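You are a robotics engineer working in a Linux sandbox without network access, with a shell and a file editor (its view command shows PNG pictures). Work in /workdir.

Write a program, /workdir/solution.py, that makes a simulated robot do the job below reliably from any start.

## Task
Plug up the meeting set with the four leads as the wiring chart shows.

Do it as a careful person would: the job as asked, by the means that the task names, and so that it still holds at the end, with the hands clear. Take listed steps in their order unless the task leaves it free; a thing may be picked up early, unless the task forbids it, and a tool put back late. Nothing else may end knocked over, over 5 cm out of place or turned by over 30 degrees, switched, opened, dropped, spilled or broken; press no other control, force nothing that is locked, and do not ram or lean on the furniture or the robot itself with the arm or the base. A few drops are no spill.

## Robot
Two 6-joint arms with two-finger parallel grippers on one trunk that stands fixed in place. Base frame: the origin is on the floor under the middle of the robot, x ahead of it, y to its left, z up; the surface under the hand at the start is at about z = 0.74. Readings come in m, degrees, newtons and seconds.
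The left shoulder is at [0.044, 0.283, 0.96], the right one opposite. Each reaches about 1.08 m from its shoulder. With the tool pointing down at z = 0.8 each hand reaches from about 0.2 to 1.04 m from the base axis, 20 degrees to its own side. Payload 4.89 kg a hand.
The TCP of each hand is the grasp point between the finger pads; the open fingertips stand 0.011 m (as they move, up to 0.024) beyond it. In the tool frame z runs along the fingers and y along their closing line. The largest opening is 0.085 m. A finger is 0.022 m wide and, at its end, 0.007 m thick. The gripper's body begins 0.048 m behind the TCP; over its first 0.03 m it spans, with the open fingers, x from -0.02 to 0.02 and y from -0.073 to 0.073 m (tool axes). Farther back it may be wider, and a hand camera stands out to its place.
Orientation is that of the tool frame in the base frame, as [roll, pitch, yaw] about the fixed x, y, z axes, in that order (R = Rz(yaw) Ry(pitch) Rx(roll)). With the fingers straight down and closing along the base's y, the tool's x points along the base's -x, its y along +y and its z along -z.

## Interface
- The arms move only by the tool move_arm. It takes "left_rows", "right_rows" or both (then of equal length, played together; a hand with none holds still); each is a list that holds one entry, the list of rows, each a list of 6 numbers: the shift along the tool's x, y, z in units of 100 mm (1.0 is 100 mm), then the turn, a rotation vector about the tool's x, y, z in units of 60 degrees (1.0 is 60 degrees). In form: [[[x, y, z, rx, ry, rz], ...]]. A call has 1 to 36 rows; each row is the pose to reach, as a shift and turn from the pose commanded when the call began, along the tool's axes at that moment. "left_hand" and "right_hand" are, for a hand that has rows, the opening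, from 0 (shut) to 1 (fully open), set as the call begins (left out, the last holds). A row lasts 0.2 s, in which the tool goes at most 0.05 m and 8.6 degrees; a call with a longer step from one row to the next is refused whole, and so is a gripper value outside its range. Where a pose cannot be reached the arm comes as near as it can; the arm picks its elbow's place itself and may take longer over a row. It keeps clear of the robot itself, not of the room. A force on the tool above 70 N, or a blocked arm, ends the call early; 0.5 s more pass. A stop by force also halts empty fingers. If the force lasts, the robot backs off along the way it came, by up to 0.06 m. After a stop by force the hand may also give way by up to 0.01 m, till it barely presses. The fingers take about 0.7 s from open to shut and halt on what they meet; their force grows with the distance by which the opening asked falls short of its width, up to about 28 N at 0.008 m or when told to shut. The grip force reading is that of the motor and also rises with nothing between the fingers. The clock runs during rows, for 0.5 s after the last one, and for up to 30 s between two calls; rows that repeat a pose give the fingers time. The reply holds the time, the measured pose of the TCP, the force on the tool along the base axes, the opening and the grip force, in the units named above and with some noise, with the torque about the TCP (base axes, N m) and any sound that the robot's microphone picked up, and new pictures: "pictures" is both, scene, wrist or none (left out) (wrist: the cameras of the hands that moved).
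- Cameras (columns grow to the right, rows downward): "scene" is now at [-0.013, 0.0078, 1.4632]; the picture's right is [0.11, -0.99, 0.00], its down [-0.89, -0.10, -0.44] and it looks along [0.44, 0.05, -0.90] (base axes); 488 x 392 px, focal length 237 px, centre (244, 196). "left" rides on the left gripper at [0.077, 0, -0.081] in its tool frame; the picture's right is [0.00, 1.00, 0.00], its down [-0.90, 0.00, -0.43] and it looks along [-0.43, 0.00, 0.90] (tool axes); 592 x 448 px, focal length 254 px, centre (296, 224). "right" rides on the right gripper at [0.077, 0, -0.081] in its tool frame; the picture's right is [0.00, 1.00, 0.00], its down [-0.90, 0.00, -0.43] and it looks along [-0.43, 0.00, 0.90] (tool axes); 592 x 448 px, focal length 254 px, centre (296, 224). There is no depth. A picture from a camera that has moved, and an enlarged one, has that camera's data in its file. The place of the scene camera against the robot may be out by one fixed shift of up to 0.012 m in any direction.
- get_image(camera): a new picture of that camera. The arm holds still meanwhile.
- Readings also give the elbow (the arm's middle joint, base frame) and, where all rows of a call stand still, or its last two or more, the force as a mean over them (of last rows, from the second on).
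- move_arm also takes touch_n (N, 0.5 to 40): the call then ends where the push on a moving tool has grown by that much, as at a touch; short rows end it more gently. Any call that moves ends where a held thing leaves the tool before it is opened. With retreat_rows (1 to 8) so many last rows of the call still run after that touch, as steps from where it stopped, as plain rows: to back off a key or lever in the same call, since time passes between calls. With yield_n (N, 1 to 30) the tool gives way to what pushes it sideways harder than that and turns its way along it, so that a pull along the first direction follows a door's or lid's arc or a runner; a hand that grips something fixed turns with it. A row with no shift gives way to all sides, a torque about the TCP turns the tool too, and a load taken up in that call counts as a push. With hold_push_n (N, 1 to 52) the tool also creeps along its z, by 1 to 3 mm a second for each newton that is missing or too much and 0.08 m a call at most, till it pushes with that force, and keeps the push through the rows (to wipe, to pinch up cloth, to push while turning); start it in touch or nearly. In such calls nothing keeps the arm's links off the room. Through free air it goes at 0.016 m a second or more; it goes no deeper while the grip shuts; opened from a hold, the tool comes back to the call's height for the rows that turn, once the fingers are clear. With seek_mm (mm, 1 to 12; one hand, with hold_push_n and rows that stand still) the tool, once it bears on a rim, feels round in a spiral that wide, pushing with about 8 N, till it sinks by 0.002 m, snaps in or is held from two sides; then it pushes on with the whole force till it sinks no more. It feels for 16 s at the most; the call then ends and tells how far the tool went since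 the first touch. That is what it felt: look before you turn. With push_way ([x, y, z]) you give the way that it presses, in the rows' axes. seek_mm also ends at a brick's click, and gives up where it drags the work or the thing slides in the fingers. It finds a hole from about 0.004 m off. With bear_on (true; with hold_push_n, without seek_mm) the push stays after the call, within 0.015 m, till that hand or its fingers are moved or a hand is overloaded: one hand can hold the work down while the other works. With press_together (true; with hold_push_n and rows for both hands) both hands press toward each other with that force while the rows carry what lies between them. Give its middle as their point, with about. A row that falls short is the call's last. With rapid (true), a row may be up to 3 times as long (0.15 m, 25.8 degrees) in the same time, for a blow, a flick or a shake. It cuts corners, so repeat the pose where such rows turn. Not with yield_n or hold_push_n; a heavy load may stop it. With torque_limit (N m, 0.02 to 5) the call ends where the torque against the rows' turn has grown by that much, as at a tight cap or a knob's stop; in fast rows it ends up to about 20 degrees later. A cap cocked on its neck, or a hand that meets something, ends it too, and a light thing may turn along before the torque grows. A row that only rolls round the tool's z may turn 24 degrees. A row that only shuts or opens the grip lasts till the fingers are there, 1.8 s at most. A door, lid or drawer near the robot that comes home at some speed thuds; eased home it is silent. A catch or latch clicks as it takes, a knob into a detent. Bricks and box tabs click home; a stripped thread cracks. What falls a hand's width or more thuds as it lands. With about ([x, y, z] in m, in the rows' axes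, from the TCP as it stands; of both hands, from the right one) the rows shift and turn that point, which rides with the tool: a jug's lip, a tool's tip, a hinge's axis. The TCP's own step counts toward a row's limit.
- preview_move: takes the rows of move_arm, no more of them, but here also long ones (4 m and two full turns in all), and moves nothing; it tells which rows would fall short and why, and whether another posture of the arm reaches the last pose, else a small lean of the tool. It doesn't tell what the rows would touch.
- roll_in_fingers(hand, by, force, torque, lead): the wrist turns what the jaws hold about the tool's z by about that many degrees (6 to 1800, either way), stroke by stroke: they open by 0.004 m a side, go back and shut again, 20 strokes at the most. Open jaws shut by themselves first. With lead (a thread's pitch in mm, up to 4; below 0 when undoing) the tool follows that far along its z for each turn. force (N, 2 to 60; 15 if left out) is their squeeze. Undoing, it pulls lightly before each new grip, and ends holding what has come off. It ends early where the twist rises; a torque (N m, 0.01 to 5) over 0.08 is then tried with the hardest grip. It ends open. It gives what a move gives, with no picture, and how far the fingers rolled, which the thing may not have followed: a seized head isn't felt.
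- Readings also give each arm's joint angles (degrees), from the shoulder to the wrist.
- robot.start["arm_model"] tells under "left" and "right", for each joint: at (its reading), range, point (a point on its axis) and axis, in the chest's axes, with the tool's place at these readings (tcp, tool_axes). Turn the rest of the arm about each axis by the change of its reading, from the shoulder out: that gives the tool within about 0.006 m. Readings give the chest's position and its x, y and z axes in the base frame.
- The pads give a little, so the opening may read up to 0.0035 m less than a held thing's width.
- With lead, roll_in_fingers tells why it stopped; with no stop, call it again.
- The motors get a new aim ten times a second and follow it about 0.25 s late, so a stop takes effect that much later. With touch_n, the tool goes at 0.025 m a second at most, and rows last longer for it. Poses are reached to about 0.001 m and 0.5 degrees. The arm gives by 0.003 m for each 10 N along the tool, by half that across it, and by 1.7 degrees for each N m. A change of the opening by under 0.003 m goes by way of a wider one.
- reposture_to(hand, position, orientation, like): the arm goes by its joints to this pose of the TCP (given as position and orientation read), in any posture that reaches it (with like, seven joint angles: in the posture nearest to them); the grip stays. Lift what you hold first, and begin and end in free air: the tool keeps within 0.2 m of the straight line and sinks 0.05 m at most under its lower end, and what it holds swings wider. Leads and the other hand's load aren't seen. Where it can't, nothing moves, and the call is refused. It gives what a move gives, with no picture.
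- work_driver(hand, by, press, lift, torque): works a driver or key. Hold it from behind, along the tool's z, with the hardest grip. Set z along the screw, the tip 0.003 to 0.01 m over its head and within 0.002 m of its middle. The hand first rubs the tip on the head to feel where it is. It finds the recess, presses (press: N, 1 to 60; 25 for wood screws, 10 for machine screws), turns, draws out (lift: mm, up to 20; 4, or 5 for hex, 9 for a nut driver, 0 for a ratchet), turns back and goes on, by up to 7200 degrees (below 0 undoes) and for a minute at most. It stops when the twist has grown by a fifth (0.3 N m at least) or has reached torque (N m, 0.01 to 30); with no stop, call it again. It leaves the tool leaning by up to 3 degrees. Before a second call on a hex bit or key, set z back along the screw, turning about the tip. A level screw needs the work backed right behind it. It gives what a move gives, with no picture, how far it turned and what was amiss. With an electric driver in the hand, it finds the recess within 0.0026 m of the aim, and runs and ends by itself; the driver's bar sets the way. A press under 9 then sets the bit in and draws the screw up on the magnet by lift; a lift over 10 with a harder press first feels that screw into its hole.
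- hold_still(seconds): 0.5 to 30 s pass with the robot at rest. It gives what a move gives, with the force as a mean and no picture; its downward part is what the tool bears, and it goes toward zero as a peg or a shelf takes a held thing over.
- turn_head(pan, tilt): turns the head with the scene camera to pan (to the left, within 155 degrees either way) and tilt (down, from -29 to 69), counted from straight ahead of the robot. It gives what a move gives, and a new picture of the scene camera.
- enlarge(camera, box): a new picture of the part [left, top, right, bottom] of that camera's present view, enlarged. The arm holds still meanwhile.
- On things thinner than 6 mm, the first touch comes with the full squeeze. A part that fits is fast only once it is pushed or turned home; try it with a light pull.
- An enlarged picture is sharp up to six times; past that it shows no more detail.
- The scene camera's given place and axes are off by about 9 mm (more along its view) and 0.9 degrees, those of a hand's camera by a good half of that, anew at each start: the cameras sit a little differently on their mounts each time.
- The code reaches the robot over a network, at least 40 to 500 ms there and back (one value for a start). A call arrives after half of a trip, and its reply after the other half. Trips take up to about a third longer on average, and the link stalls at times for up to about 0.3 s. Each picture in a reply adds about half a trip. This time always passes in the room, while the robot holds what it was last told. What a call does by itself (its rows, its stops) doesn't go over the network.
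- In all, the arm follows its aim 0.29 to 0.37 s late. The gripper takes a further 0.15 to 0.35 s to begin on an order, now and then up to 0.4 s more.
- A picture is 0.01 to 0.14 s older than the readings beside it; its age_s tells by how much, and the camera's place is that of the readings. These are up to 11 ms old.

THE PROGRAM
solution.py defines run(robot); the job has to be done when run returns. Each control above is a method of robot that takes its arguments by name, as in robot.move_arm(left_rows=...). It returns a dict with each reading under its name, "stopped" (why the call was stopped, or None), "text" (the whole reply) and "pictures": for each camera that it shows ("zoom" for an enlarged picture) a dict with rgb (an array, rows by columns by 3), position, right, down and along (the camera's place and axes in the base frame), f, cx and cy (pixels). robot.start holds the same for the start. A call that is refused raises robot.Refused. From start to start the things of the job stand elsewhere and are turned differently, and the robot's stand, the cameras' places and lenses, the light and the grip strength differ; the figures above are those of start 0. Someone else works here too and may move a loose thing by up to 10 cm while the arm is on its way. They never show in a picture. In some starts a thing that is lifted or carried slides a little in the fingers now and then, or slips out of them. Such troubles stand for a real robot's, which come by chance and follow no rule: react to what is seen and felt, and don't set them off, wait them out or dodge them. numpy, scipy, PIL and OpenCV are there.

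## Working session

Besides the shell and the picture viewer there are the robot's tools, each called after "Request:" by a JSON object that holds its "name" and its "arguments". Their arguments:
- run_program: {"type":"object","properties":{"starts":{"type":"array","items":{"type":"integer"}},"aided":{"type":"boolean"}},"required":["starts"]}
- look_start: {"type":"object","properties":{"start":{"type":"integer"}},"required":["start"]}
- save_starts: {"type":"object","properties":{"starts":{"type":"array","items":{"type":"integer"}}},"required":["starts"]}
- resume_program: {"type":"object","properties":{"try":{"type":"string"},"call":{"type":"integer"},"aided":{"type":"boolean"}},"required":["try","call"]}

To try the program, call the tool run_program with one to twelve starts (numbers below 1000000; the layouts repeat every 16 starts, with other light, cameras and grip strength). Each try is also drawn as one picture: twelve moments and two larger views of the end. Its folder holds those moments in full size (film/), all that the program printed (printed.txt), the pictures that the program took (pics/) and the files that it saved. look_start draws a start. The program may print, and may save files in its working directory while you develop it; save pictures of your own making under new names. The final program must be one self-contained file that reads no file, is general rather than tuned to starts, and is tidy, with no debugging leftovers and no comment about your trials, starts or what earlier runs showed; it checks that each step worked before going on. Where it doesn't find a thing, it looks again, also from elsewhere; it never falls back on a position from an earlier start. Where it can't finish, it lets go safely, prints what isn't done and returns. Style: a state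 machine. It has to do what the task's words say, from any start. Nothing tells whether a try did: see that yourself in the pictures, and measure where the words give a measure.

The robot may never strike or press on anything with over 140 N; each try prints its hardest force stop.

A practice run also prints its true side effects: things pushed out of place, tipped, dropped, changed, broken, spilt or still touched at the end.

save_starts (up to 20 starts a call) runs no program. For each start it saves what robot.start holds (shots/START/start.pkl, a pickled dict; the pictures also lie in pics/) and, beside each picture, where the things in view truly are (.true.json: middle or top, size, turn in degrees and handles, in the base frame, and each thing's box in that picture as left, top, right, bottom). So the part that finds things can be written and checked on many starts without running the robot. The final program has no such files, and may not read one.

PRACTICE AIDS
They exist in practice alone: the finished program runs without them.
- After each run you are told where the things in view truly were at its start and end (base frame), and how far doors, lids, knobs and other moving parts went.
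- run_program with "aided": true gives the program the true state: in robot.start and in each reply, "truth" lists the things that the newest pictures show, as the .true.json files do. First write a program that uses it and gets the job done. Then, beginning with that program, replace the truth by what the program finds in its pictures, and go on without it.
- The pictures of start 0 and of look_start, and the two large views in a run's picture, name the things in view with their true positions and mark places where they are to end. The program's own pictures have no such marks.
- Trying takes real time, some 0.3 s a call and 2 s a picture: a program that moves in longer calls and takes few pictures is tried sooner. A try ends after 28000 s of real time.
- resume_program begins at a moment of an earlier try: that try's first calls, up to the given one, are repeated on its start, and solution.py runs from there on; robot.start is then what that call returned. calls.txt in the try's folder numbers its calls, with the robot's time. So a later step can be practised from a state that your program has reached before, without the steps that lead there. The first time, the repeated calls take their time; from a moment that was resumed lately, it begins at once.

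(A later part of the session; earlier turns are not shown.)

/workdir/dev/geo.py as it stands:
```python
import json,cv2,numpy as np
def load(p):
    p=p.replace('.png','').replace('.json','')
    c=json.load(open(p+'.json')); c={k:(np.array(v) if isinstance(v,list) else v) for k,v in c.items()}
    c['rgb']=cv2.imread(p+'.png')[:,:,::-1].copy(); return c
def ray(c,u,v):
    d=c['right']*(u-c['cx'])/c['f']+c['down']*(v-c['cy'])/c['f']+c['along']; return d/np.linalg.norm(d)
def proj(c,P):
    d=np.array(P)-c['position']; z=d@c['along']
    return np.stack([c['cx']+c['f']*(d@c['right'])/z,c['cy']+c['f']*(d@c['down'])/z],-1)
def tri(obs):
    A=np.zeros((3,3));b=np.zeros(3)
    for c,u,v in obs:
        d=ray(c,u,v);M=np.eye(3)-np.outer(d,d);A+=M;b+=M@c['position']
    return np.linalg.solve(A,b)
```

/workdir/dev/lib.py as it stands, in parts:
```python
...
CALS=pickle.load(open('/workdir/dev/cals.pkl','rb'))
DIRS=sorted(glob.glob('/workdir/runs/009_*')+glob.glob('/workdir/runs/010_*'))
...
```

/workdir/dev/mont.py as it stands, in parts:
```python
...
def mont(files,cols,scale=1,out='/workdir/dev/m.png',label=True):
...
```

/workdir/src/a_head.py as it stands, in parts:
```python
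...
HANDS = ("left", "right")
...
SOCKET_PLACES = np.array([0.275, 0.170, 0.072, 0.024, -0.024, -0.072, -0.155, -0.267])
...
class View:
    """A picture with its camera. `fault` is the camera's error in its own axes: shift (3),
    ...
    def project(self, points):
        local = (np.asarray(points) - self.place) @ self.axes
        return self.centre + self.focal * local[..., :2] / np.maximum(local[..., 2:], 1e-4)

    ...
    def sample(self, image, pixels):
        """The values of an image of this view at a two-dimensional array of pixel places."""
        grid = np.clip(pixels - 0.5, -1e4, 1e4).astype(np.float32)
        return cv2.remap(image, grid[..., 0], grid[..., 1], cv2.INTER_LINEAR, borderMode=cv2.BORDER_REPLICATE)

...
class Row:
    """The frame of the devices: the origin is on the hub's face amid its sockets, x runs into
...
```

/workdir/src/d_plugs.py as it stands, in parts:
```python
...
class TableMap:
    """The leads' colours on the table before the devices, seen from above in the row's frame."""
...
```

```bash
cd /workdir && cat src/e_chart.py src/f_plan.py src/g_job.py
```

```text
# ---------------------------------------------------------------- reading the chart

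def read_chart(view, row):
    """The lead's colour for each socket, or None. The chart draws the devices in the order in
    which they stand, so a line across its eight upright strokes meets the colours in turn."""
    pixels = np.stack(np.meshgrid(np.arange(view.size[0]), np.arange(view.size[1])), -1) + 0.5
    beyond_row = row.to_local(view.on_level(pixels, row.table))[..., 0] > 0.08
    strokes = np.stack([cv2.morphologyEx(tint_of(view, colour), cv2.MORPH_TOPHAT, np.ones((1, 21), np.uint8))
                        for colour in COLOURS]) * beyond_row
    colour_at = np.where(strokes.max(0) > 0.3, strokes.argmax(0) + 1, 0).astype(np.uint8)
    pale = view.rgb.min(2)
    paper = pale > 0.6 * np.percentile(pale, 90)
    columns = np.arange(view.size[0])
    votes = Counter()
    for slope, level in itertools.product(np.arange(-0.3, 0.31, 0.05), range(0, view.size[1], 2)):
        rows = np.clip(np.round(level + slope * (columns - view.size[0] / 2)).astype(int), 0, view.size[1] - 1)
        line = colour_at[rows, columns]
        starts = np.flatnonzero((line[1:] != line[:-1]) & (line[1:] > 0)) + 1
        for first in range(len(starts) - 7):
            met = starts[first:first + 8]
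            twice_each = np.all(np.bincount(line[met], minlength=5)[1:] == 2)
            evenly = np.diff(met).max() < 3.5 * np.diff(met).min()
            if twice_each and evenly and paper[rows, columns][met[0]:met[-1]].mean() > 0.6:
                votes[tuple(COLOURS[k - 1] for k in line[met])] += 1
    if not votes:
        return None
    wiring, count = votes.most_common(1)[0]
    return wiring if count >= 10 and count > 0.7 * sum(votes.values()) else None


# ---------------------------------------------------------------- planning

PARK = {hand: Pose(np.array([0.40, 0.55 * SIDE[hand], 1.08])) for hand in HANDS}
TRAVEL_HEIGHT = 0.19           # of the TCP above the table: the fingers clear every device
CARRY_HEIGHT = 0.062           # of a carried plug above the table
STAND_OFF = 0.008              # of a plug's tip from its socket while it is lined up


def aim(target, yaw, lean, distance):
    """The pose in which a hand's camera looks straight at a point from this far."""
    axes = Pose(np.zeros(3), yaw, lean).axes
    camera = target - distance * (axes @ CAMERA_AXES_ON_TOOL)[:, 2]
    return Pose(camera - axes @ CAMERA_ON_TOOL, yaw, lean)


def plug_at(row, socket, colour, gap=None):
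    """A plug in line with a socket: home, or with its tip this far before the face."""
    plug = Plug(colour, row.sockets()[socket], row.axes)
    return replace(plug, place=plug.along(-BODY_LENGTH / 2 if gap is None else -plug.nose - gap))


def grip_on(plug, lean, table):
    """The pose that takes a plug by its narrow sides, leaning this much against its axis."""
    yaw, dip, _ = plug.angles
    pose = Pose(plug.along(-0.002), yaw, lean - dip)
    pose = pose.shifted((0.003 - FINGER_REACH) * pose.axes[:, 2])
    lowest = pose.place[2] + FINGER_REACH * pose.axes[2, 2] - FINGER_HALF_WIDTH * abs(pose.axes[2, 0])
    return pose.shifted(UP * max(0.0, table + 0.0015 - lowest))


def pose_that_brings(plug, pose, goal):
    """The pose that brings a plug, now held at `pose`, to `goal`."""
    swing = goal.axes @ plug.axes.T
    return Pose.from_axes(goal.place + swing @ (pose.place - plug.place), swing @ pose.axes, goal.angles[0])


def between_fingers(plug, pose):
    """A plug as the shut fingers set it: midway between them and square to them."""
    across = pose.axes[:, 1]
    forward = plug.axes[:, 0] - (plug.axes[:, 0] @ across) * across
    forward /= np.linalg.norm(forward)
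    place = plug.place - ((plug.place - pose.place) @ across) * across
    return Plug(plug.colour, place, np.stack([forward, across, np.cross(forward, across)], 1))


def carry_path(plug, grip, row, goal):
    """Poses that lift a plug, take it over the other leads and lower it to `goal`."""
    height = row.table + CARRY_HEIGHT
    lifted = grip.shifted(UP * max(0.01, height - plug.place[2]))
    backed = lifted.shifted(-row.axes[:, 0] * max(0.0, row.to_local(plug.place)[0] + 0.05))
    end = pose_that_brings(plug, grip, goal)
    over = end.shifted(UP * (height - goal.place[2]) - row.axes[:, 0] * max(0.0, row.to_local(goal.place)[0] + 0.05))
    return [lifted, backed, over, end]


def cable_between(one, other):
    """About how the cable runs between two plugs of a lead."""
    share = np.linspace(0.0, 1.0, 40)[:, None]
    weights = [(1 - share) ** 3, 3 * share * (1 - share) ** 2, 3 * share ** 2 * (1 - share), share ** 3]
    tail = BODY_LENGTH / 2
    for handle in np.arange(0.04, 0.30, 0.01):
        guides = [one.along(-tail), one.along(-tail - handle), other.along(-tail - handle), other.along(-tail)]
        curve = sum(weight * guide for weight, guide in zip(weights, guides))
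        if np.linalg.norm(np.diff(curve, axis=0), axis=1).sum() >= CABLE_LENGTH:
            break
    return curve


def finger_marks(plug, play):
    """Points of the table under both fingers when they stand this far from a plug's sides."""
    across = plug.width / 2 + np.linspace(0.0035, play + 0.008, 5)
    local = np.array(list(itertools.product(np.linspace(-0.014, 0.010, 9), [*across, *-across], [0.0])))
    return plug.place + local @ turn("z", plug.angles[0]).T


@dataclass
class Plan:
    plug: Plug
    socket: int
    hand: str = None
    lean: float = 15.0


# ---------------------------------------------------------------- the job

class State(Enum):
    FIND_SET = auto()
    READ_CHART = auto()
    CALIBRATE = auto()
    SURVEY = auto()
    CHOOSE = auto()
    INSPECT = auto()
    GRASP = auto()
    CARRY = auto()
    ALIGN = auto()
    PUSH = auto()
    RELEASE = auto()
    RECOVER = auto()
    FINISH = auto()


class Job:
    """The state machine. Each state is the method of its name and gives the next state."""
    HEAD_POSES = ((0, 52), (12, 48), (-12, 56), (0, 42))
    # Yaw, lean, distance and place along the row for each look at the sockets.
    SOCKET_LOOKS = ((0, 20, 0.30, 0.0), (35, 15, 0.22, 0.05), (30, 35, 0.20, 0.0), (0, 35, 0.17, 0.0),
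                    (-30, 35, 0.20, 0.0), (-35, 15, 0.22, -0.05), (0, 8, 0.20, 0.0))
    MOST_ROUNDS = 16

    def __init__(self, robot):
        self.rig = Rig(robot)
        self.row = None
        self.rows = {}
        self.wiring = None
        self.seated = set()
        self.table = None
        self.loose = {}
        self.plan = None
        self.held = None
        self.rounds = 0
        self.failures = Counter()

    def run(self):
        state = State.FIND_SET
        while state:
            try:
                state = getattr(self, state.name.lower())()
            except Trouble as trouble:
                print(f"{state.name.lower()}: {trouble}")
                state = State.RECOVER if self.plan and state is not State.RECOVER else None

    # -------- shared steps

    def park(self):
        paths = {}
        for hand in HANDS:
            pose = self.rig.pose(hand)
            if np.linalg.norm(pose.place - PARK[hand].place) > 0.02:
                paths[hand] = [pose.at_height(max(pose.place[2], NOMINAL_TABLE + TRAVEL_HEIGHT)), PARK[hand]]
        if paths:
            self.rig.move(paths, stride=0.045, rest=0)

    def seated_plugs(self, row):
        return [plug_at(row, socket, self.wiring[socket]) for socket in self.seated]

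    def held_plug(self):
        plug, pose = self.held
        return plug.carried(pose, self.rig.pose(self.plan.hand))

    # -------- states

    def find_set(self):
        self.rig.move({hand: [self.rig.pose(hand).at_height(1.1), PARK[hand]] for hand in HANDS})
        height = NOMINAL_TABLE + SOCKET_HEIGHT
        for pan, tilt in self.HEAD_POSES:
            self.rig.turn_head(pan, tilt)
            view = self.rig.enlarge("scene", box_corners([0.38, -0.5, height], [0.8, 0.42, height]))
            self.row = find_row(view, (0.35, -0.3), (0.8, 0.2), height, np.arange(-15.0, 15.1, 0.75))
            if self.row:
                return State.READ_CHART
        raise Trouble("the devices are not to be seen")

    def read_chart(self):
        behind_row = [[0.1, 0.38, 0.0], [0.1, -0.38, 0.0], [0.25, 0.38, 0.25], [0.25, -0.38, 0.25], [0.42, 0.0, 0.25]]
        self.wiring = read_chart(self.rig.enlarge("scene", self.row.to_base(behind_row)), self.row)
        if not self.wiring:
            raise Trouble("the chart cannot be read")
        return State.CALIBRATE

    def calibrate(self):
        rig = self.rig
        for hand in HANDS:
            row, pictures = self.row, []
            for yaw, lean, distance, along in self.SOCKET_LOOKS:
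                target = row.to_base([0.0, along * SIDE[hand], 0.0])
                rig.go(hand, aim(target, row.yaw + yaw * SIDE[hand], lean, distance), rest=2, look=True)
                pictures.append(rig.latest[hand])
                if len(pictures) == 1:
                    row = find_row(rig.view(hand), row.origin[:2] - 0.05, row.origin[:2] + 0.05, row.origin[2],
                                   row.yaw + np.arange(-4.0, 4.1, 1.0)) or row
            result = calibrate(pictures, row)
            if not result:
                raise Trouble("the pictures of the sockets do not agree")
            rig.fault[hand], self.rows[hand] = result
            self.park()
        true = Row(np.mean([row.origin for row in self.rows.values()], 0), np.mean([row.yaw for row in self.rows.values()]))
        scene, swing = rig.view("scene"), true.axes @ self.row.axes.T
        shift = true.origin + swing @ (scene.place - self.row.origin) - scene.place
        rig.fault["scene"] = np.array([*shift @ scene.axes, *Rotation.from_matrix(swing).as_rotvec() @ scene.axes, 0.0])
        self.row = true
        return State.SURVEY

    def survey(self):
        self.plan = None
        self.park()
        views = [self.rig.enlarge("scene", self.row.to_base(box_corners([-0.30, low, -SOCKET_HEIGHT], [0.0, high, 0.01])))
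                 for low, high in ((-0.03, 0.38), (-0.38, 0.03))]
        self.table = TableMap(views, self.row)
        seated = self.seated_plugs(self.row)
        self.loose = {colour: self.table.plugs(colour, seated)[:2 - sum(plug.colour == colour for plug in seated)]
                      for colour in COLOURS}
        self.rounds += 1
        if len(self.seated) == len(self.wiring) or self.rounds > self.MOST_ROUNDS:
            return State.FINISH
        return State.CHOOSE

    def pairings(self):
        """Each loose plug with the socket that it should go to, and the lead's other plug."""
        for colour, plugs in self.loose.items():
            sockets = [k for k, wanted in enumerate(self.wiring) if wanted == colour]
            free = [k for k in sockets if k not in self.seated]
            if len(plugs) == 2:
                ahead = plugs[0].axes[:, 0] + plugs[1].axes[:, 0] + 0.5 * self.row.axes[:, 0]
                left, right = sorted(plugs, key=lambda plug: -plug.place @ np.cross(UP, ahead))
                yield left, free[0], right
                yield right, free[1], left
            elif plugs and len(free) == 1:
                yield plugs[0], free[0], plug_at(self.row, sum(sockets) - free[0], colour)
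            elif plugs:
                yield plugs[0], min(free, key=lambda k: np.linalg.norm(self.row.sockets()[k] - plugs[0].place)), None

    def cost(self, plug, socket, partner):
        home = plug_at(self.row, socket, plug.colour)
        cable = cable_between(home, partner or plug)
        others = [other for plugs in self.loose.values() for other in plugs if other.colour != plug.colour]
        gaps = np.array([np.linalg.norm((cable - other.place)[:, :2], axis=1).min() for other in others])
        buried = np.clip((0.035 - gaps) / 0.02, 0.0, 1.0).sum()
        crowded = min(1.0, 8 * self.table.cover(finger_marks(plug, 0.005)))
        first = len(self.loose[plug.colour]) == 2
        drag = np.linalg.norm(home.place - plug.place) if first else 0.0
        return 3.0 * crowded + 2.0 * buried + 5.0 * drag + 1.5 * self.failures[socket]

    def choose(self):
        for plug, socket, _ in sorted(self.pairings(), key=lambda pairing: self.cost(*pairing)):
            hands = HANDS if SOCKET_PLACES[socket] > 0 else HANDS[::-1]
            for lean, hand in itertools.product((15.0, 10.0), hands):
                row = self.rows[hand]
                grip = grip_on(plug, lean, row.table)
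                path = [self.over(plug), grip, *carry_path(plug, grip, row, plug_at(row, socket, plug.colour))]
                if all(0.31 < np.linalg.norm(self.rig.stretch(hand, pose)) < 0.87 for pose in path) and self.rig.reaches(hand, path):
                    self.plan = Plan(plug, socket, hand, lean)
                    return State.INSPECT
        raise Trouble("no loose plug is in reach")

    def over(self, plug):
        return Pose(plug.place, plug.angles[0]).at_height(self.row.table + TRAVEL_HEIGHT)

    def inspect(self):
        rig, plan = self.rig, self.plan
        hand, row = plan.hand, self.rows[plan.hand]
        rig.go(hand, self.over(plan.plug), opening=plan.plug.width + 0.012, stride=0.045, rest=2)
        above = rig.enlarge(hand, plan.plug.surroundings(0.04))
        middle = row.to_local(plan.plug.place)[:2]
        table = TableMap([above], row, middle - 0.07, middle + 0.07)
        near = [plug for plug in table.plugs(plan.plug.colour, self.seated_plugs(row))
                if np.linalg.norm(plug.place - plan.plug.place) < 0.03]
        if not near:
            raise Trouble("the plug is not where it was")
        spread = np.array([0.01, 0.01, 0.004, 10.0, 5.0, 20.0])
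        plug, share = fit_plug([above], near[0], spread)
        rig.go(hand, grip_on(plug, plan.lean, row.table).shifted(0.04 * UP), rest=2)
        close = rig.enlarge(hand, plug.surroundings(0.025))
        plan.plug, share = fit_plug([above, close], near[0], spread, start=plug)
        if share < 0.45:
            raise Trouble("the plug does not show clearly")
        return State.GRASP

    def grasp(self):
        rig, plan = self.rig, self.plan
        hand, plug = plan.hand, plan.plug
        grip = grip_on(plug, plan.lean, self.rows[hand].table)
        rig.go(hand, grip.shifted(0.02 * UP), rest=0)
        rig.go(hand, grip, touch=8.0)
        rig.settle(hand, grip, within=0.001)
        rig.go(hand, grip, opening=0.0, rest=4)
        if abs(rig.opening(hand) - plug.width) > 0.002:
            raise Trouble(f"the fingers shut to {rig.opening(hand) * 1000:.1f} mm")
        self.held = between_fingers(plug, rig.pose(hand)), rig.pose(hand)
        self.measure_held()
        return State.CARRY

    def measure_held(self):
        hand = self.plan.hand
        plug = self.held_plug()
        view = self.rig.enlarge(hand, [*plug.surroundings(0.018), plug.along(0.05)])
        plug, share = fit_plug([view], plug, np.array([0.003, 0.001, 0.002, 0.5, 5.0, 0.5]))
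        if share < 0.5:
            raise Trouble("the plug is not in the fingers as it should be")
        self.seen = plug, view
        return plug, view

    def carry(self):
        rig, plan = self.rig, self.plan
        hand, row = plan.hand, self.rows[plan.hand]
        goal = plug_at(row, plan.socket, plan.plug.colour, STAND_OFF)
        rig.go(hand, *carry_path(self.held_plug(), rig.pose(hand), row, goal), stride=0.025, rest=2)
        if abs(rig.opening(hand) - plan.plug.width) > 0.002:
            raise Trouble("the plug has slipped out")
        return State.ALIGN

    def align(self):
        rig, plan = self.rig, self.plan
        hand, row = plan.hand, self.rows[plan.hand]
        plug, view = self.measure_held()
        goal = plug_at(row, plan.socket, plan.plug.colour, STAND_OFF)
        self.ready = pose_that_brings(self.held_plug(), rig.pose(hand), goal)
        rig.settle(hand, self.ready)
        return State.PUSH

    def push(self):
        rig, plan = self.rig, self.plan
        hand, row = plan.hand, self.rows[plan.hand]
        tip = PLUG_SIZES[plan.plug.colour][2]
        rig.heard = ""
        rig.go(hand, self.ready.shifted((STAND_OFF + tip + 0.006) * row.axes[:, 0]), stride=0.003, touch=20.0)
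        if "snap" not in rig.heard:
            rig.go(hand, self.ready)
            raise Trouble("the plug did not go home")
        self.seated.add(plan.socket)
        return State.RELEASE

    def release(self):
        rig, hand = self.rig, self.plan.hand
        rig.go(hand, rig.pose(hand), opening=self.plan.plug.width + 0.010, rest=4)
        pose = rig.pose(hand)
        rig.go(hand, pose.shifted(0.03 * UP - 0.005 * self.row.axes[:, 0]), rest=0)
        self.held = None
        return State.SURVEY

    def recover(self):
        self.failures[self.plan.socket] += 1
        return State.RELEASE

    def finish(self):
        missing = [SOCKET_NAMES[k] for k in range(len(SOCKET_NAMES)) if k not in self.seated]
        print("Not plugged: " + ", ".join(missing) if missing else "All eight plugs are home.")


def run(robot):
    Job(robot).run()
```

```bash
cd /workdir && cat dev/hook.py dev/lib.py dev/brief.sh dev/surv.py dev/mont.py dev/t_hand.py dev/t_find.py; ls runs; ls shots/0 shots/0/pics; cat shots/0/pics/*scene.true.json | head -80
```

```text
# ======== development hook
import time as _time, traceback as _tb
np.set_printoptions(suppress=True, linewidth=200, precision=4)
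_LOG = None
_J = {}
def log(*a):
    global _LOG
    if _LOG is None: _LOG = open('log.txt', 'w')
    print(*a, file=_LOG, flush=True)
def _pl(p, row=None):
    row = row or _J['job'].row
    return '%s %s %s' % (p.colour, np.round(row.to_local(p.place) * 1000, 1), np.round(p.angles, 1))
_fit0 = fit_plug
def fit_plug(views, guess, spread, *a, **k):
    p, sh = _fit0(views, guess, spread, *a, **k)
    c = guess.change_to(p)
    log('      fit n=%d %s share %.2f  change %s %s' % (len(views), _pl(p), sh, np.round(c[:3] * 1000, 1), np.round(np.degrees(c[3:]), 1)))
    return p, sh
class _Spy:
    def __init__(self, robot):
        self.r = robot; self.n = 0; self.t = 0; self.truth = robot.start.get('truth')
    def __getattr__(self, name):
        f = getattr(self.r, name)
        if not callable(f) or name == 'Refused': return f
        def g(**k):
            rep = f(**k); self.n += 1; self.t = rep.get('t', self.t)
            if name == 'move_arm':
                s = '    #%d t%.1f' % (self.n, self.t)
                for h in HANDS:
                    if h + '_rows' in k:
                        P = np.array(rep[h + '_position']); row = _J['job'].rows.get(h) or _J['job'].row
                        s += ' %s n%d %s %s F%s w%.1f g%.0f' % (h[0], len(k[h + '_rows'][0]), np.round((row.to_local(P) if row else P) * 1000, 1), rep[h + '_orientation'], rep.get(h + '_mean force', rep[h + '_ft_force']), rep[h + '_gripper_width'] * 1000, rep[h + '_finger_force'])
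                s += ' ' + ' '.join('%s=%s' % (a, b) for a, b in k.items() if not a.endswith('_rows') and a != 'pictures')
                for l in rep['text'].splitlines():
                    if l.startswith('heard') or 'reach' in l or 'seek' in l or 'felt' in l: s += ' | ' + l[:200]
                if rep['stopped']: s += ' | ' + rep['stopped'][:110]
                log(s)
            elif name == 'preview_move':
                log('    #%d preview %s' % (self.n, rep['text'][:200].replace('\n', ' ') if 'fall short' in rep['text'] else 'ok'))
            else:
                log('    #%d %s %s' % (self.n, name, k.get('camera', '')))
            if rep.get('truth') and name == 'enlarge' and _J['job'].plan:
                j = _J['job']
                for x in rep['truth']:
                    if x['name'] == j.plan.plug.colour + ' plug':
                        log('      truth', np.round(j.row.to_local(x['centre']) * 1000), 'yaw', wrap(x['yaw'] + 90), 'tilt', x['tilt'], x['foot_top_z'])
            return rep
        return g
def _wrap(name):
    f = getattr(Job, name)
    def g(self):
        t = _time.process_time(); log('%s (t=%.0f)' % (name.upper(), self.rig.robot.t))
        try: r = f(self)
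        except Trouble as e: log('  !! ', e); raise
        if name == 'survey':
            log('  seated', sorted(self.seated))
            for ps in self.loose.values():
                for p in ps: log('  loose', _pl(p))
        if name == 'choose' and self.plan:
            log('  costs', [(p[1], round(self.cost(*p), 1)) for p in self.pairings()])
            log('  plan', _pl(self.plan.plug), {k: v for k, v in vars(self.plan).items() if k not in ('plug', 'goal')})
        if name == 'calibrate':
            for h in self.rows: log('  ', h, self.rows[h], self.rig.fault[h])
            import pickle; pickle.dump((self.rig.fault, {h: (r.origin, r.yaw) for h, r in self.rows.items()}, self.wiring), open('cal.pkl', 'wb'))
        if _time.process_time() - t > 3: log('  cpu %.1f' % (_time.process_time() - t))
        return r
    setattr(Job, name, g)
for _s in State: _wrap(_s.name.lower())
def run(robot):
    job = _J['job'] = Job(_Spy(robot))
    try: job.run()
    except Exception: log(_tb.format_exc()); raise
import sys,glob,time,json,pickle; sys.path.insert(0,'/workdir/dev')
from geo import load
from mont import mont
exec(''.join(open(f).read() for f in sorted(glob.glob('/workdir/src/[a-e]_*.py'))))
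np.set_printoptions(suppress=True,linewidth=200,precision=4)
CALS=pickle.load(open('/workdir/dev/cals.pkl','rb'))
DIRS=sorted(glob.glob('/workdir/runs/009_*')+glob.glob('/workdir/runs/010_*'))
def true_plugs(n):
    t=json.load(open('/workdir/shots/%d/pics/000_scene.true.json'%(n%16)))
    t=t if isinstance(t,list) else t.get('things',t)
    return [x for x in t if 'plug' in x['name']]
def overlay(view,plug,scale=1,held=False):
    im=np.ascontiguousarray(view.rgb[:,:,::-1])
    if scale!=1: im=cv2.resize(im,None,fx=scale,fy=scale,interpolation=cv2.INTER_CUBIC)
    pts,_=outline_of(plug,view,held)
    for u,v in view.project(plug.to_base(pts))*scale: cv2.circle(im,(int(u),int(v)),1,(255,0,255),-1)
    u,v=view.project(plug.along(plug.nose))*scale; cv2.circle(im,(int(u),int(v)),3,(255,255,0),1)
    return im
exec(open('/workdir/src/f_plan.py').read())
import re
def episodes(d):
    """zoom pictures of the hands with the state in which they were taken"""
    fault,rows,wiring=pickle.load(open(d+'/cal.pkl','rb'))
    zs=sorted(glob.glob(d+'/pics/*zoom.png')); out=[]; k=0; state=None; cur=None
    for l in open(d+'/log.txt'):
        if re.match(r'[A-Z_]+ \(t=',l): state=l.split()[0]; cur=None
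        m=re.match(r'    #\d+ t\S+ ([lr]) n\d+ \[(.*?)\] \[(.*?)\]',l)
        if m: last=m
        m=re.match(r'    #(\d+) enlarge (\w+)',l)
        if m:
            cur=dict(state=state,file=zs[k],cam=m[2],call=int(m[1]),truth=[],fits=[]); k+=1
            if m[2]!='scene':
                cur['row']=Row(*rows[m[2]]); cur['fault']=fault[m[2]]
                cur['pose']=Pose.from_axes(cur['row'].to_base(np.array(last[2].split(),float)/1000),Rotation.from_euler('xyz',eval(last[3]),degrees=True).as_matrix(),0)
            else: cur['fault']=fault['scene']
            out.append(cur)
        m=re.match(r'      truth \[(.*?)\] yaw (\S+) tilt (\S+)',l)
        if m and cur: cur['truth'].append((np.array(m[1].split(),float),float(m[2]),float(m[3])))
        m=re.match(r'      fit n=\d (\w+) \[(.*?)\] \[(.*?)\] share (\S+)',l)
        if m and cur: cur['fits'].append((m[1],np.array(m[2].split(),float)/1000,np.array(m[3].split(),float),float(m[4])))
    mean=Row(np.mean([r[0] for r in rows.values()],0),np.mean([r[1] for r in rows.values()]))
    for e in out:
        e['mean']=mean
        e['plugs']=[Plug(c,mean.to_base(p),Rotation.from_euler('ZYX',a,degrees=True).as_matrix()) for c,p,a,_ in e['fits']]
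    return out
def view_of(e): return View(load(e['file']),e['fault'])
#!/bin/bash
grep -E '^  plan|!!|heard|^FINISH|Traceback|Error|^TUG|^LAY' $1/log.txt | cut -c1-${2:-170} | uniq | head -${3:-60}
import sys,glob,json
sys.path.insert(0,'/workdir/dev')
from mont import mont
import cv2,numpy as np
ims=[]
for d in sys.argv[1:]:
    zs=[]
    for f in sorted(glob.glob(d+'/pics/*zoom.json')):
        c=json.load(open(f))
        if c['position'][2]>1.35: zs.append(f.replace('.json','.png'))
    zs=zs[2:]
    for a,b in zip(zs[::2],zs[1::2]):
        im=np.hstack([cv2.imread(a)[30:-30],cv2.imread(b)[30:-30]]); cv2.putText(im,a.split('/')[-3]+' '+a.split('/')[-1][:3],(3,20),0,0.7,(0,255,255),2); ims.append(im)
mont(ims[:24],3,0.62)
import sys,cv2,numpy as np
def mont(files,cols,scale=1,out='/workdir/dev/m.png',label=True):
    ims=[]
    for f in files:
        im=cv2.imread(f) if isinstance(f,str) else f
        im=cv2.resize(im,None,fx=scale,fy=scale,interpolation=cv2.INTER_CUBIC if scale>1 else cv2.INTER_AREA)
        if label and isinstance(f,str): cv2.putText(im,'/'.join(f.split('/')[-3:]).replace('pics/','')[-40:],(3,14),0,0.45,(0,255,255),1)
        ims.append(im)
    h=max(i.shape[0] for i in ims);w=max(i.shape[1] for i in ims)
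    rows=(len(ims)+cols-1)//cols
    M=np.zeros((rows*h,cols*w,3),np.uint8)
    for k,i in enumerate(ims):
        M[k//cols*h:k//cols*h+i.shape[0],k%cols*w:k%cols*w+i.shape[1]]=i
    cv2.imwrite(out,M)
if __name__=='__main__':
    mont(sys.argv[3:],int(sys.argv[1]),float(sys.argv[2]))
from lib import *
ims=[]
for d in ('011_start3','011_start4'):
    for e in episodes('/workdir/runs/'+d):
        if e['state'] in('GRASP','ALIGN') and e['plugs'] and e['plugs'][0].colour in('blue',) or (e['state']=='ALIGN' and len(ims)<4):
            v=view_of(e); im=overlay(v,e['plugs'][0])
            t=(tint_of(v,e['plugs'][0].colour)*255).astype(np.uint8)
            ims.append(np.hstack([im[40:400,180:420],cv2.cvtColor(t,cv2.COLOR_GRAY2BGR)[40:400,180:420]]))
mont(ims[:12],4,1)
from lib import *
ims=[]
for d in DIRS:
    n=int(d.split('start')[1]); t0=time.time()
    vs=[View(load(sorted(glob.glob(d+'/pics/*%s.png'%h))[-1]),CALS[d,h][0]) for h in HANDS]
    row=Row(*CALS[d,'left'][1:])
    tm=TableMap(vs,row); t1=time.time()
    s=''
    for c in COLOURS:
        ps=tm.plugs(c); s+=' %s%d'%(c[0],len(ps))
        for p in ps:
            v=min(vs,key=lambda v:np.linalg.norm(v.place-p.place))
            q,sh=fit_plug([v],p,np.array([.01,.01,.001,3,3,20]))
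            tp=min([x for x in true_plugs(n) if c in x['name']],key=lambda x:np.linalg.norm(x['centre']-p.place))
            mid=q.along((PLUG_SIZES[c][2]-0.010)/2)
            s+=' (%.0f,%.0f|%.1f,%.1f,%.0f,%.2f)'%(1000*np.linalg.norm(p.place-tp['centre']),wrap(p.angles[0]-tp['yaw']-90),*((mid-tp['centre'])@q.axes*1000)[:2],wrap(q.angles[0]-tp['yaw']-90),sh)
    print(n,s,'%.1f %.1f'%(t1-t0,time.time()-t1))
    im=np.zeros(tm.points.shape[:2]+(3,))
    for c,k in zip(COLOURS,[(255,80,0),(0,255,255),(0,0,255),(0,255,0)]): im+=tm.tints[c][...,None]*k
    ims.append(np.clip(im,0,255).astype(np.uint8)[::-1,::-1])
mont(ims,4,0.5)
002_start1
003_start0
004_start0
005_start0
006_start0
007_start0
008_start0
009_start16
009_start17
009_start18
009_start19
010_start20
010_start21
010_start22
010_start23
010_start24
010_start25
010_start26
010_start27
010_start28
010_start29
010_start30
010_start31
011_start0
011_start3
011_start4
012_start3
013_start3
shots/0:
pics
start.pkl

shots/0/pics:
000_left.json
000_left.png
000_left.true.json
000_right.json
000_right.png
000_right.true.json
000_scene.json
000_scene.png
000_scene.true.json
{"time_s": 0.0, "things": [{"name": "blue lead", "centre": [0.317, 0.065, 0.743], "corners": [[0.262, 0.059, 0.742], [0.399, 0.009, 0.746], [0.391, 0.099, 0.746], [0.267, 0.107, 0.742]], "top_z": 0.746, "box": [222, 182, 258, 220]}, {"name": "blue plug", "centre": [0.415, 0.101, 0.746], "size": [0.015, 0.013, 0.053], "yaw": -85.0, "tilt": 90, "foot_top_z": [0.74, 0.753], "box": [229, 169, 234, 182]}, {"name": "blue plug", "centre": [0.423, 0.011, 0.746], "size": [0.015, 0.013, 0.053], "yaw": -85.0, "tilt": 90, "foot_top_z": [0.74, 0.753], "box": [255, 170, 259, 183]}, {"name": "yellow lead", "centre": [0.237, 0.23, 0.743], "corners": [[0.188, 0.263, 0.742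], [0.187, 0.2, 0.742], [0.318, 0.189, 0.745], [0.312, 0.278, 0.745]], "top_z": 0.745, "box": [169, 198, 202, 239]}, {"name": "yellow plug", "centre": [0.335, 0.28, 0.745], "size": [0.017, 0.011, 0.049], "yaw": -87.0, "tilt": 90, "foot_top_z": [0.74, 0.751], "box": [173, 185, 180, 198]}, {"name": "yellow plug", "centre": [0.34, 0.19, 0.745], "size": [0.017, 0.011, 0.049], "yaw": -87.0, "tilt": 90, "foot_top_z": [0.74, 0.751], "box": [200, 186, 206, 199]}, {"name": "red lead", "centre": [0.275, -0.165, 0.743], "corners": [[0.216, -0.157, 0.742], [0.321, -0.243, 0.745], [0.366, -0.166, 0.745], [0.243, -0.114, 0.742]], "top_z": 0.745, "box": [291, 196, 332, 240]}, {"name": "red plug", "centre": [0.385, -0.177, 0.745], "size": [0.017, 0.011, 0.049], "yaw": -120.0, "tilt": 90, "foot_top_z": [0.74, 0.751], "box": [307, 185, 316, 196]}, {"name": "red plug", "centre": [0.34, -0.255, 0.745], "size": [0.017, 0.011, 0.049], "yaw": -120.0, "tilt": 90, "foot_top_z": [0.74, 0.751], "box": [331, 199, 340, 211]}, {"name": "green lead", "centre": [0.236, -0.083, 0.745], "corners": [[0.182, -0.071, 0.742], [0.209, -0.136, 0.746], [0.327, -0.083, 0.747], [0.282, -0.006, 0.746]], "top_z": 0.747, "box": [258, 204, 300, 249]}, {"name": "green plug", "centre": [0.302, 0.006, 0.746], "size": [0.021, 0.012, 0.049], "yaw": -60.0, "tilt": 90, "foot_top_z": [0.74, 0.752], "box": [251, 201, 260, 214]}, {"name": "green plug", "centre": [0.347, -0.072, 0.746], "size": [0.021, 0.012, 0.049], "yaw": -61.0, "tilt": 89, "foot_top_z": [0.74, 0.753], "box": [275, 191, 285, 205]}, {"name": "wiring chart", "centre": [0.683, 0.0, 0.873], "size": [0.42, 0.193, 0.265], "yaw": -103.0, "tilt": 0, "foot_top_z": [0.74, 1.005], "box": [207, 35, 345, 154]}, {"name": "grey travel mouse", "centre": [0.51, -0.395, 0.751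], "size": [0.054, 0.094, 0.022], "yaw": -82.0, "tilt": 0, "foot_top_z": [0.74, 0.762], "box": [363, 154, 382, 177]}]}
```

View /workdir/start0/pics/000_scene.png

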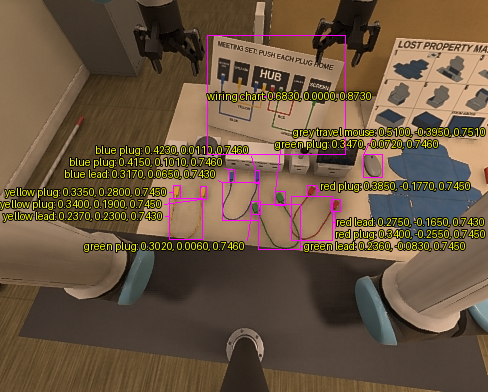

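```bash
cd /workdir/dev && cat > t_lay.py <<'EOF'
from lib import *
ims=[]
for d in DIRS:
    n=int(d.split('start')[1])
    vs=[View(load(sorted(glob.glob(d+'/pics/*%s.png'%h))[-1]),CALS[d,h][0]) for h in HANDS]
    row=Row(*CALS[d,'left'][1:])
    tm=TableMap(vs,row,(-0.34,-0.45),(0.06,0.45))
    im=np.zeros(tm.points.shape[:2]+(3,),np.uint8); best=np.zeros(im.shape[:2])
    for v in vs:
        px=v.project(tm.points); m=np.minimum(px,v.size-px).min(-1)
        im[m>best]=v.sample(v.rgb,px)[m>best]; best=np.maximum(best,m)
    im=np.ascontiguousarray(im[::-1,::-1,::-1])
    for y,c in zip(SOCKET_PLACES,[(255,80,0),(0,255,255),(255,80,0),(0,255,255),(0,0,255),(0,255,0),(0,0,255),(0,255,0)]):
        cv2.circle(im,(int(450-y*1000),60),6,c,-1)
    cv2.putText(im,'%d %s %.0f'%(n%16,np.round(row.origin,2),row.yaw),(5,25),0,0.8,(255,255,255),2)
    ims.append(im)
mont(ims,3,0.62)
EOF
python3 t_lay.py
```

```text
(no output)
```

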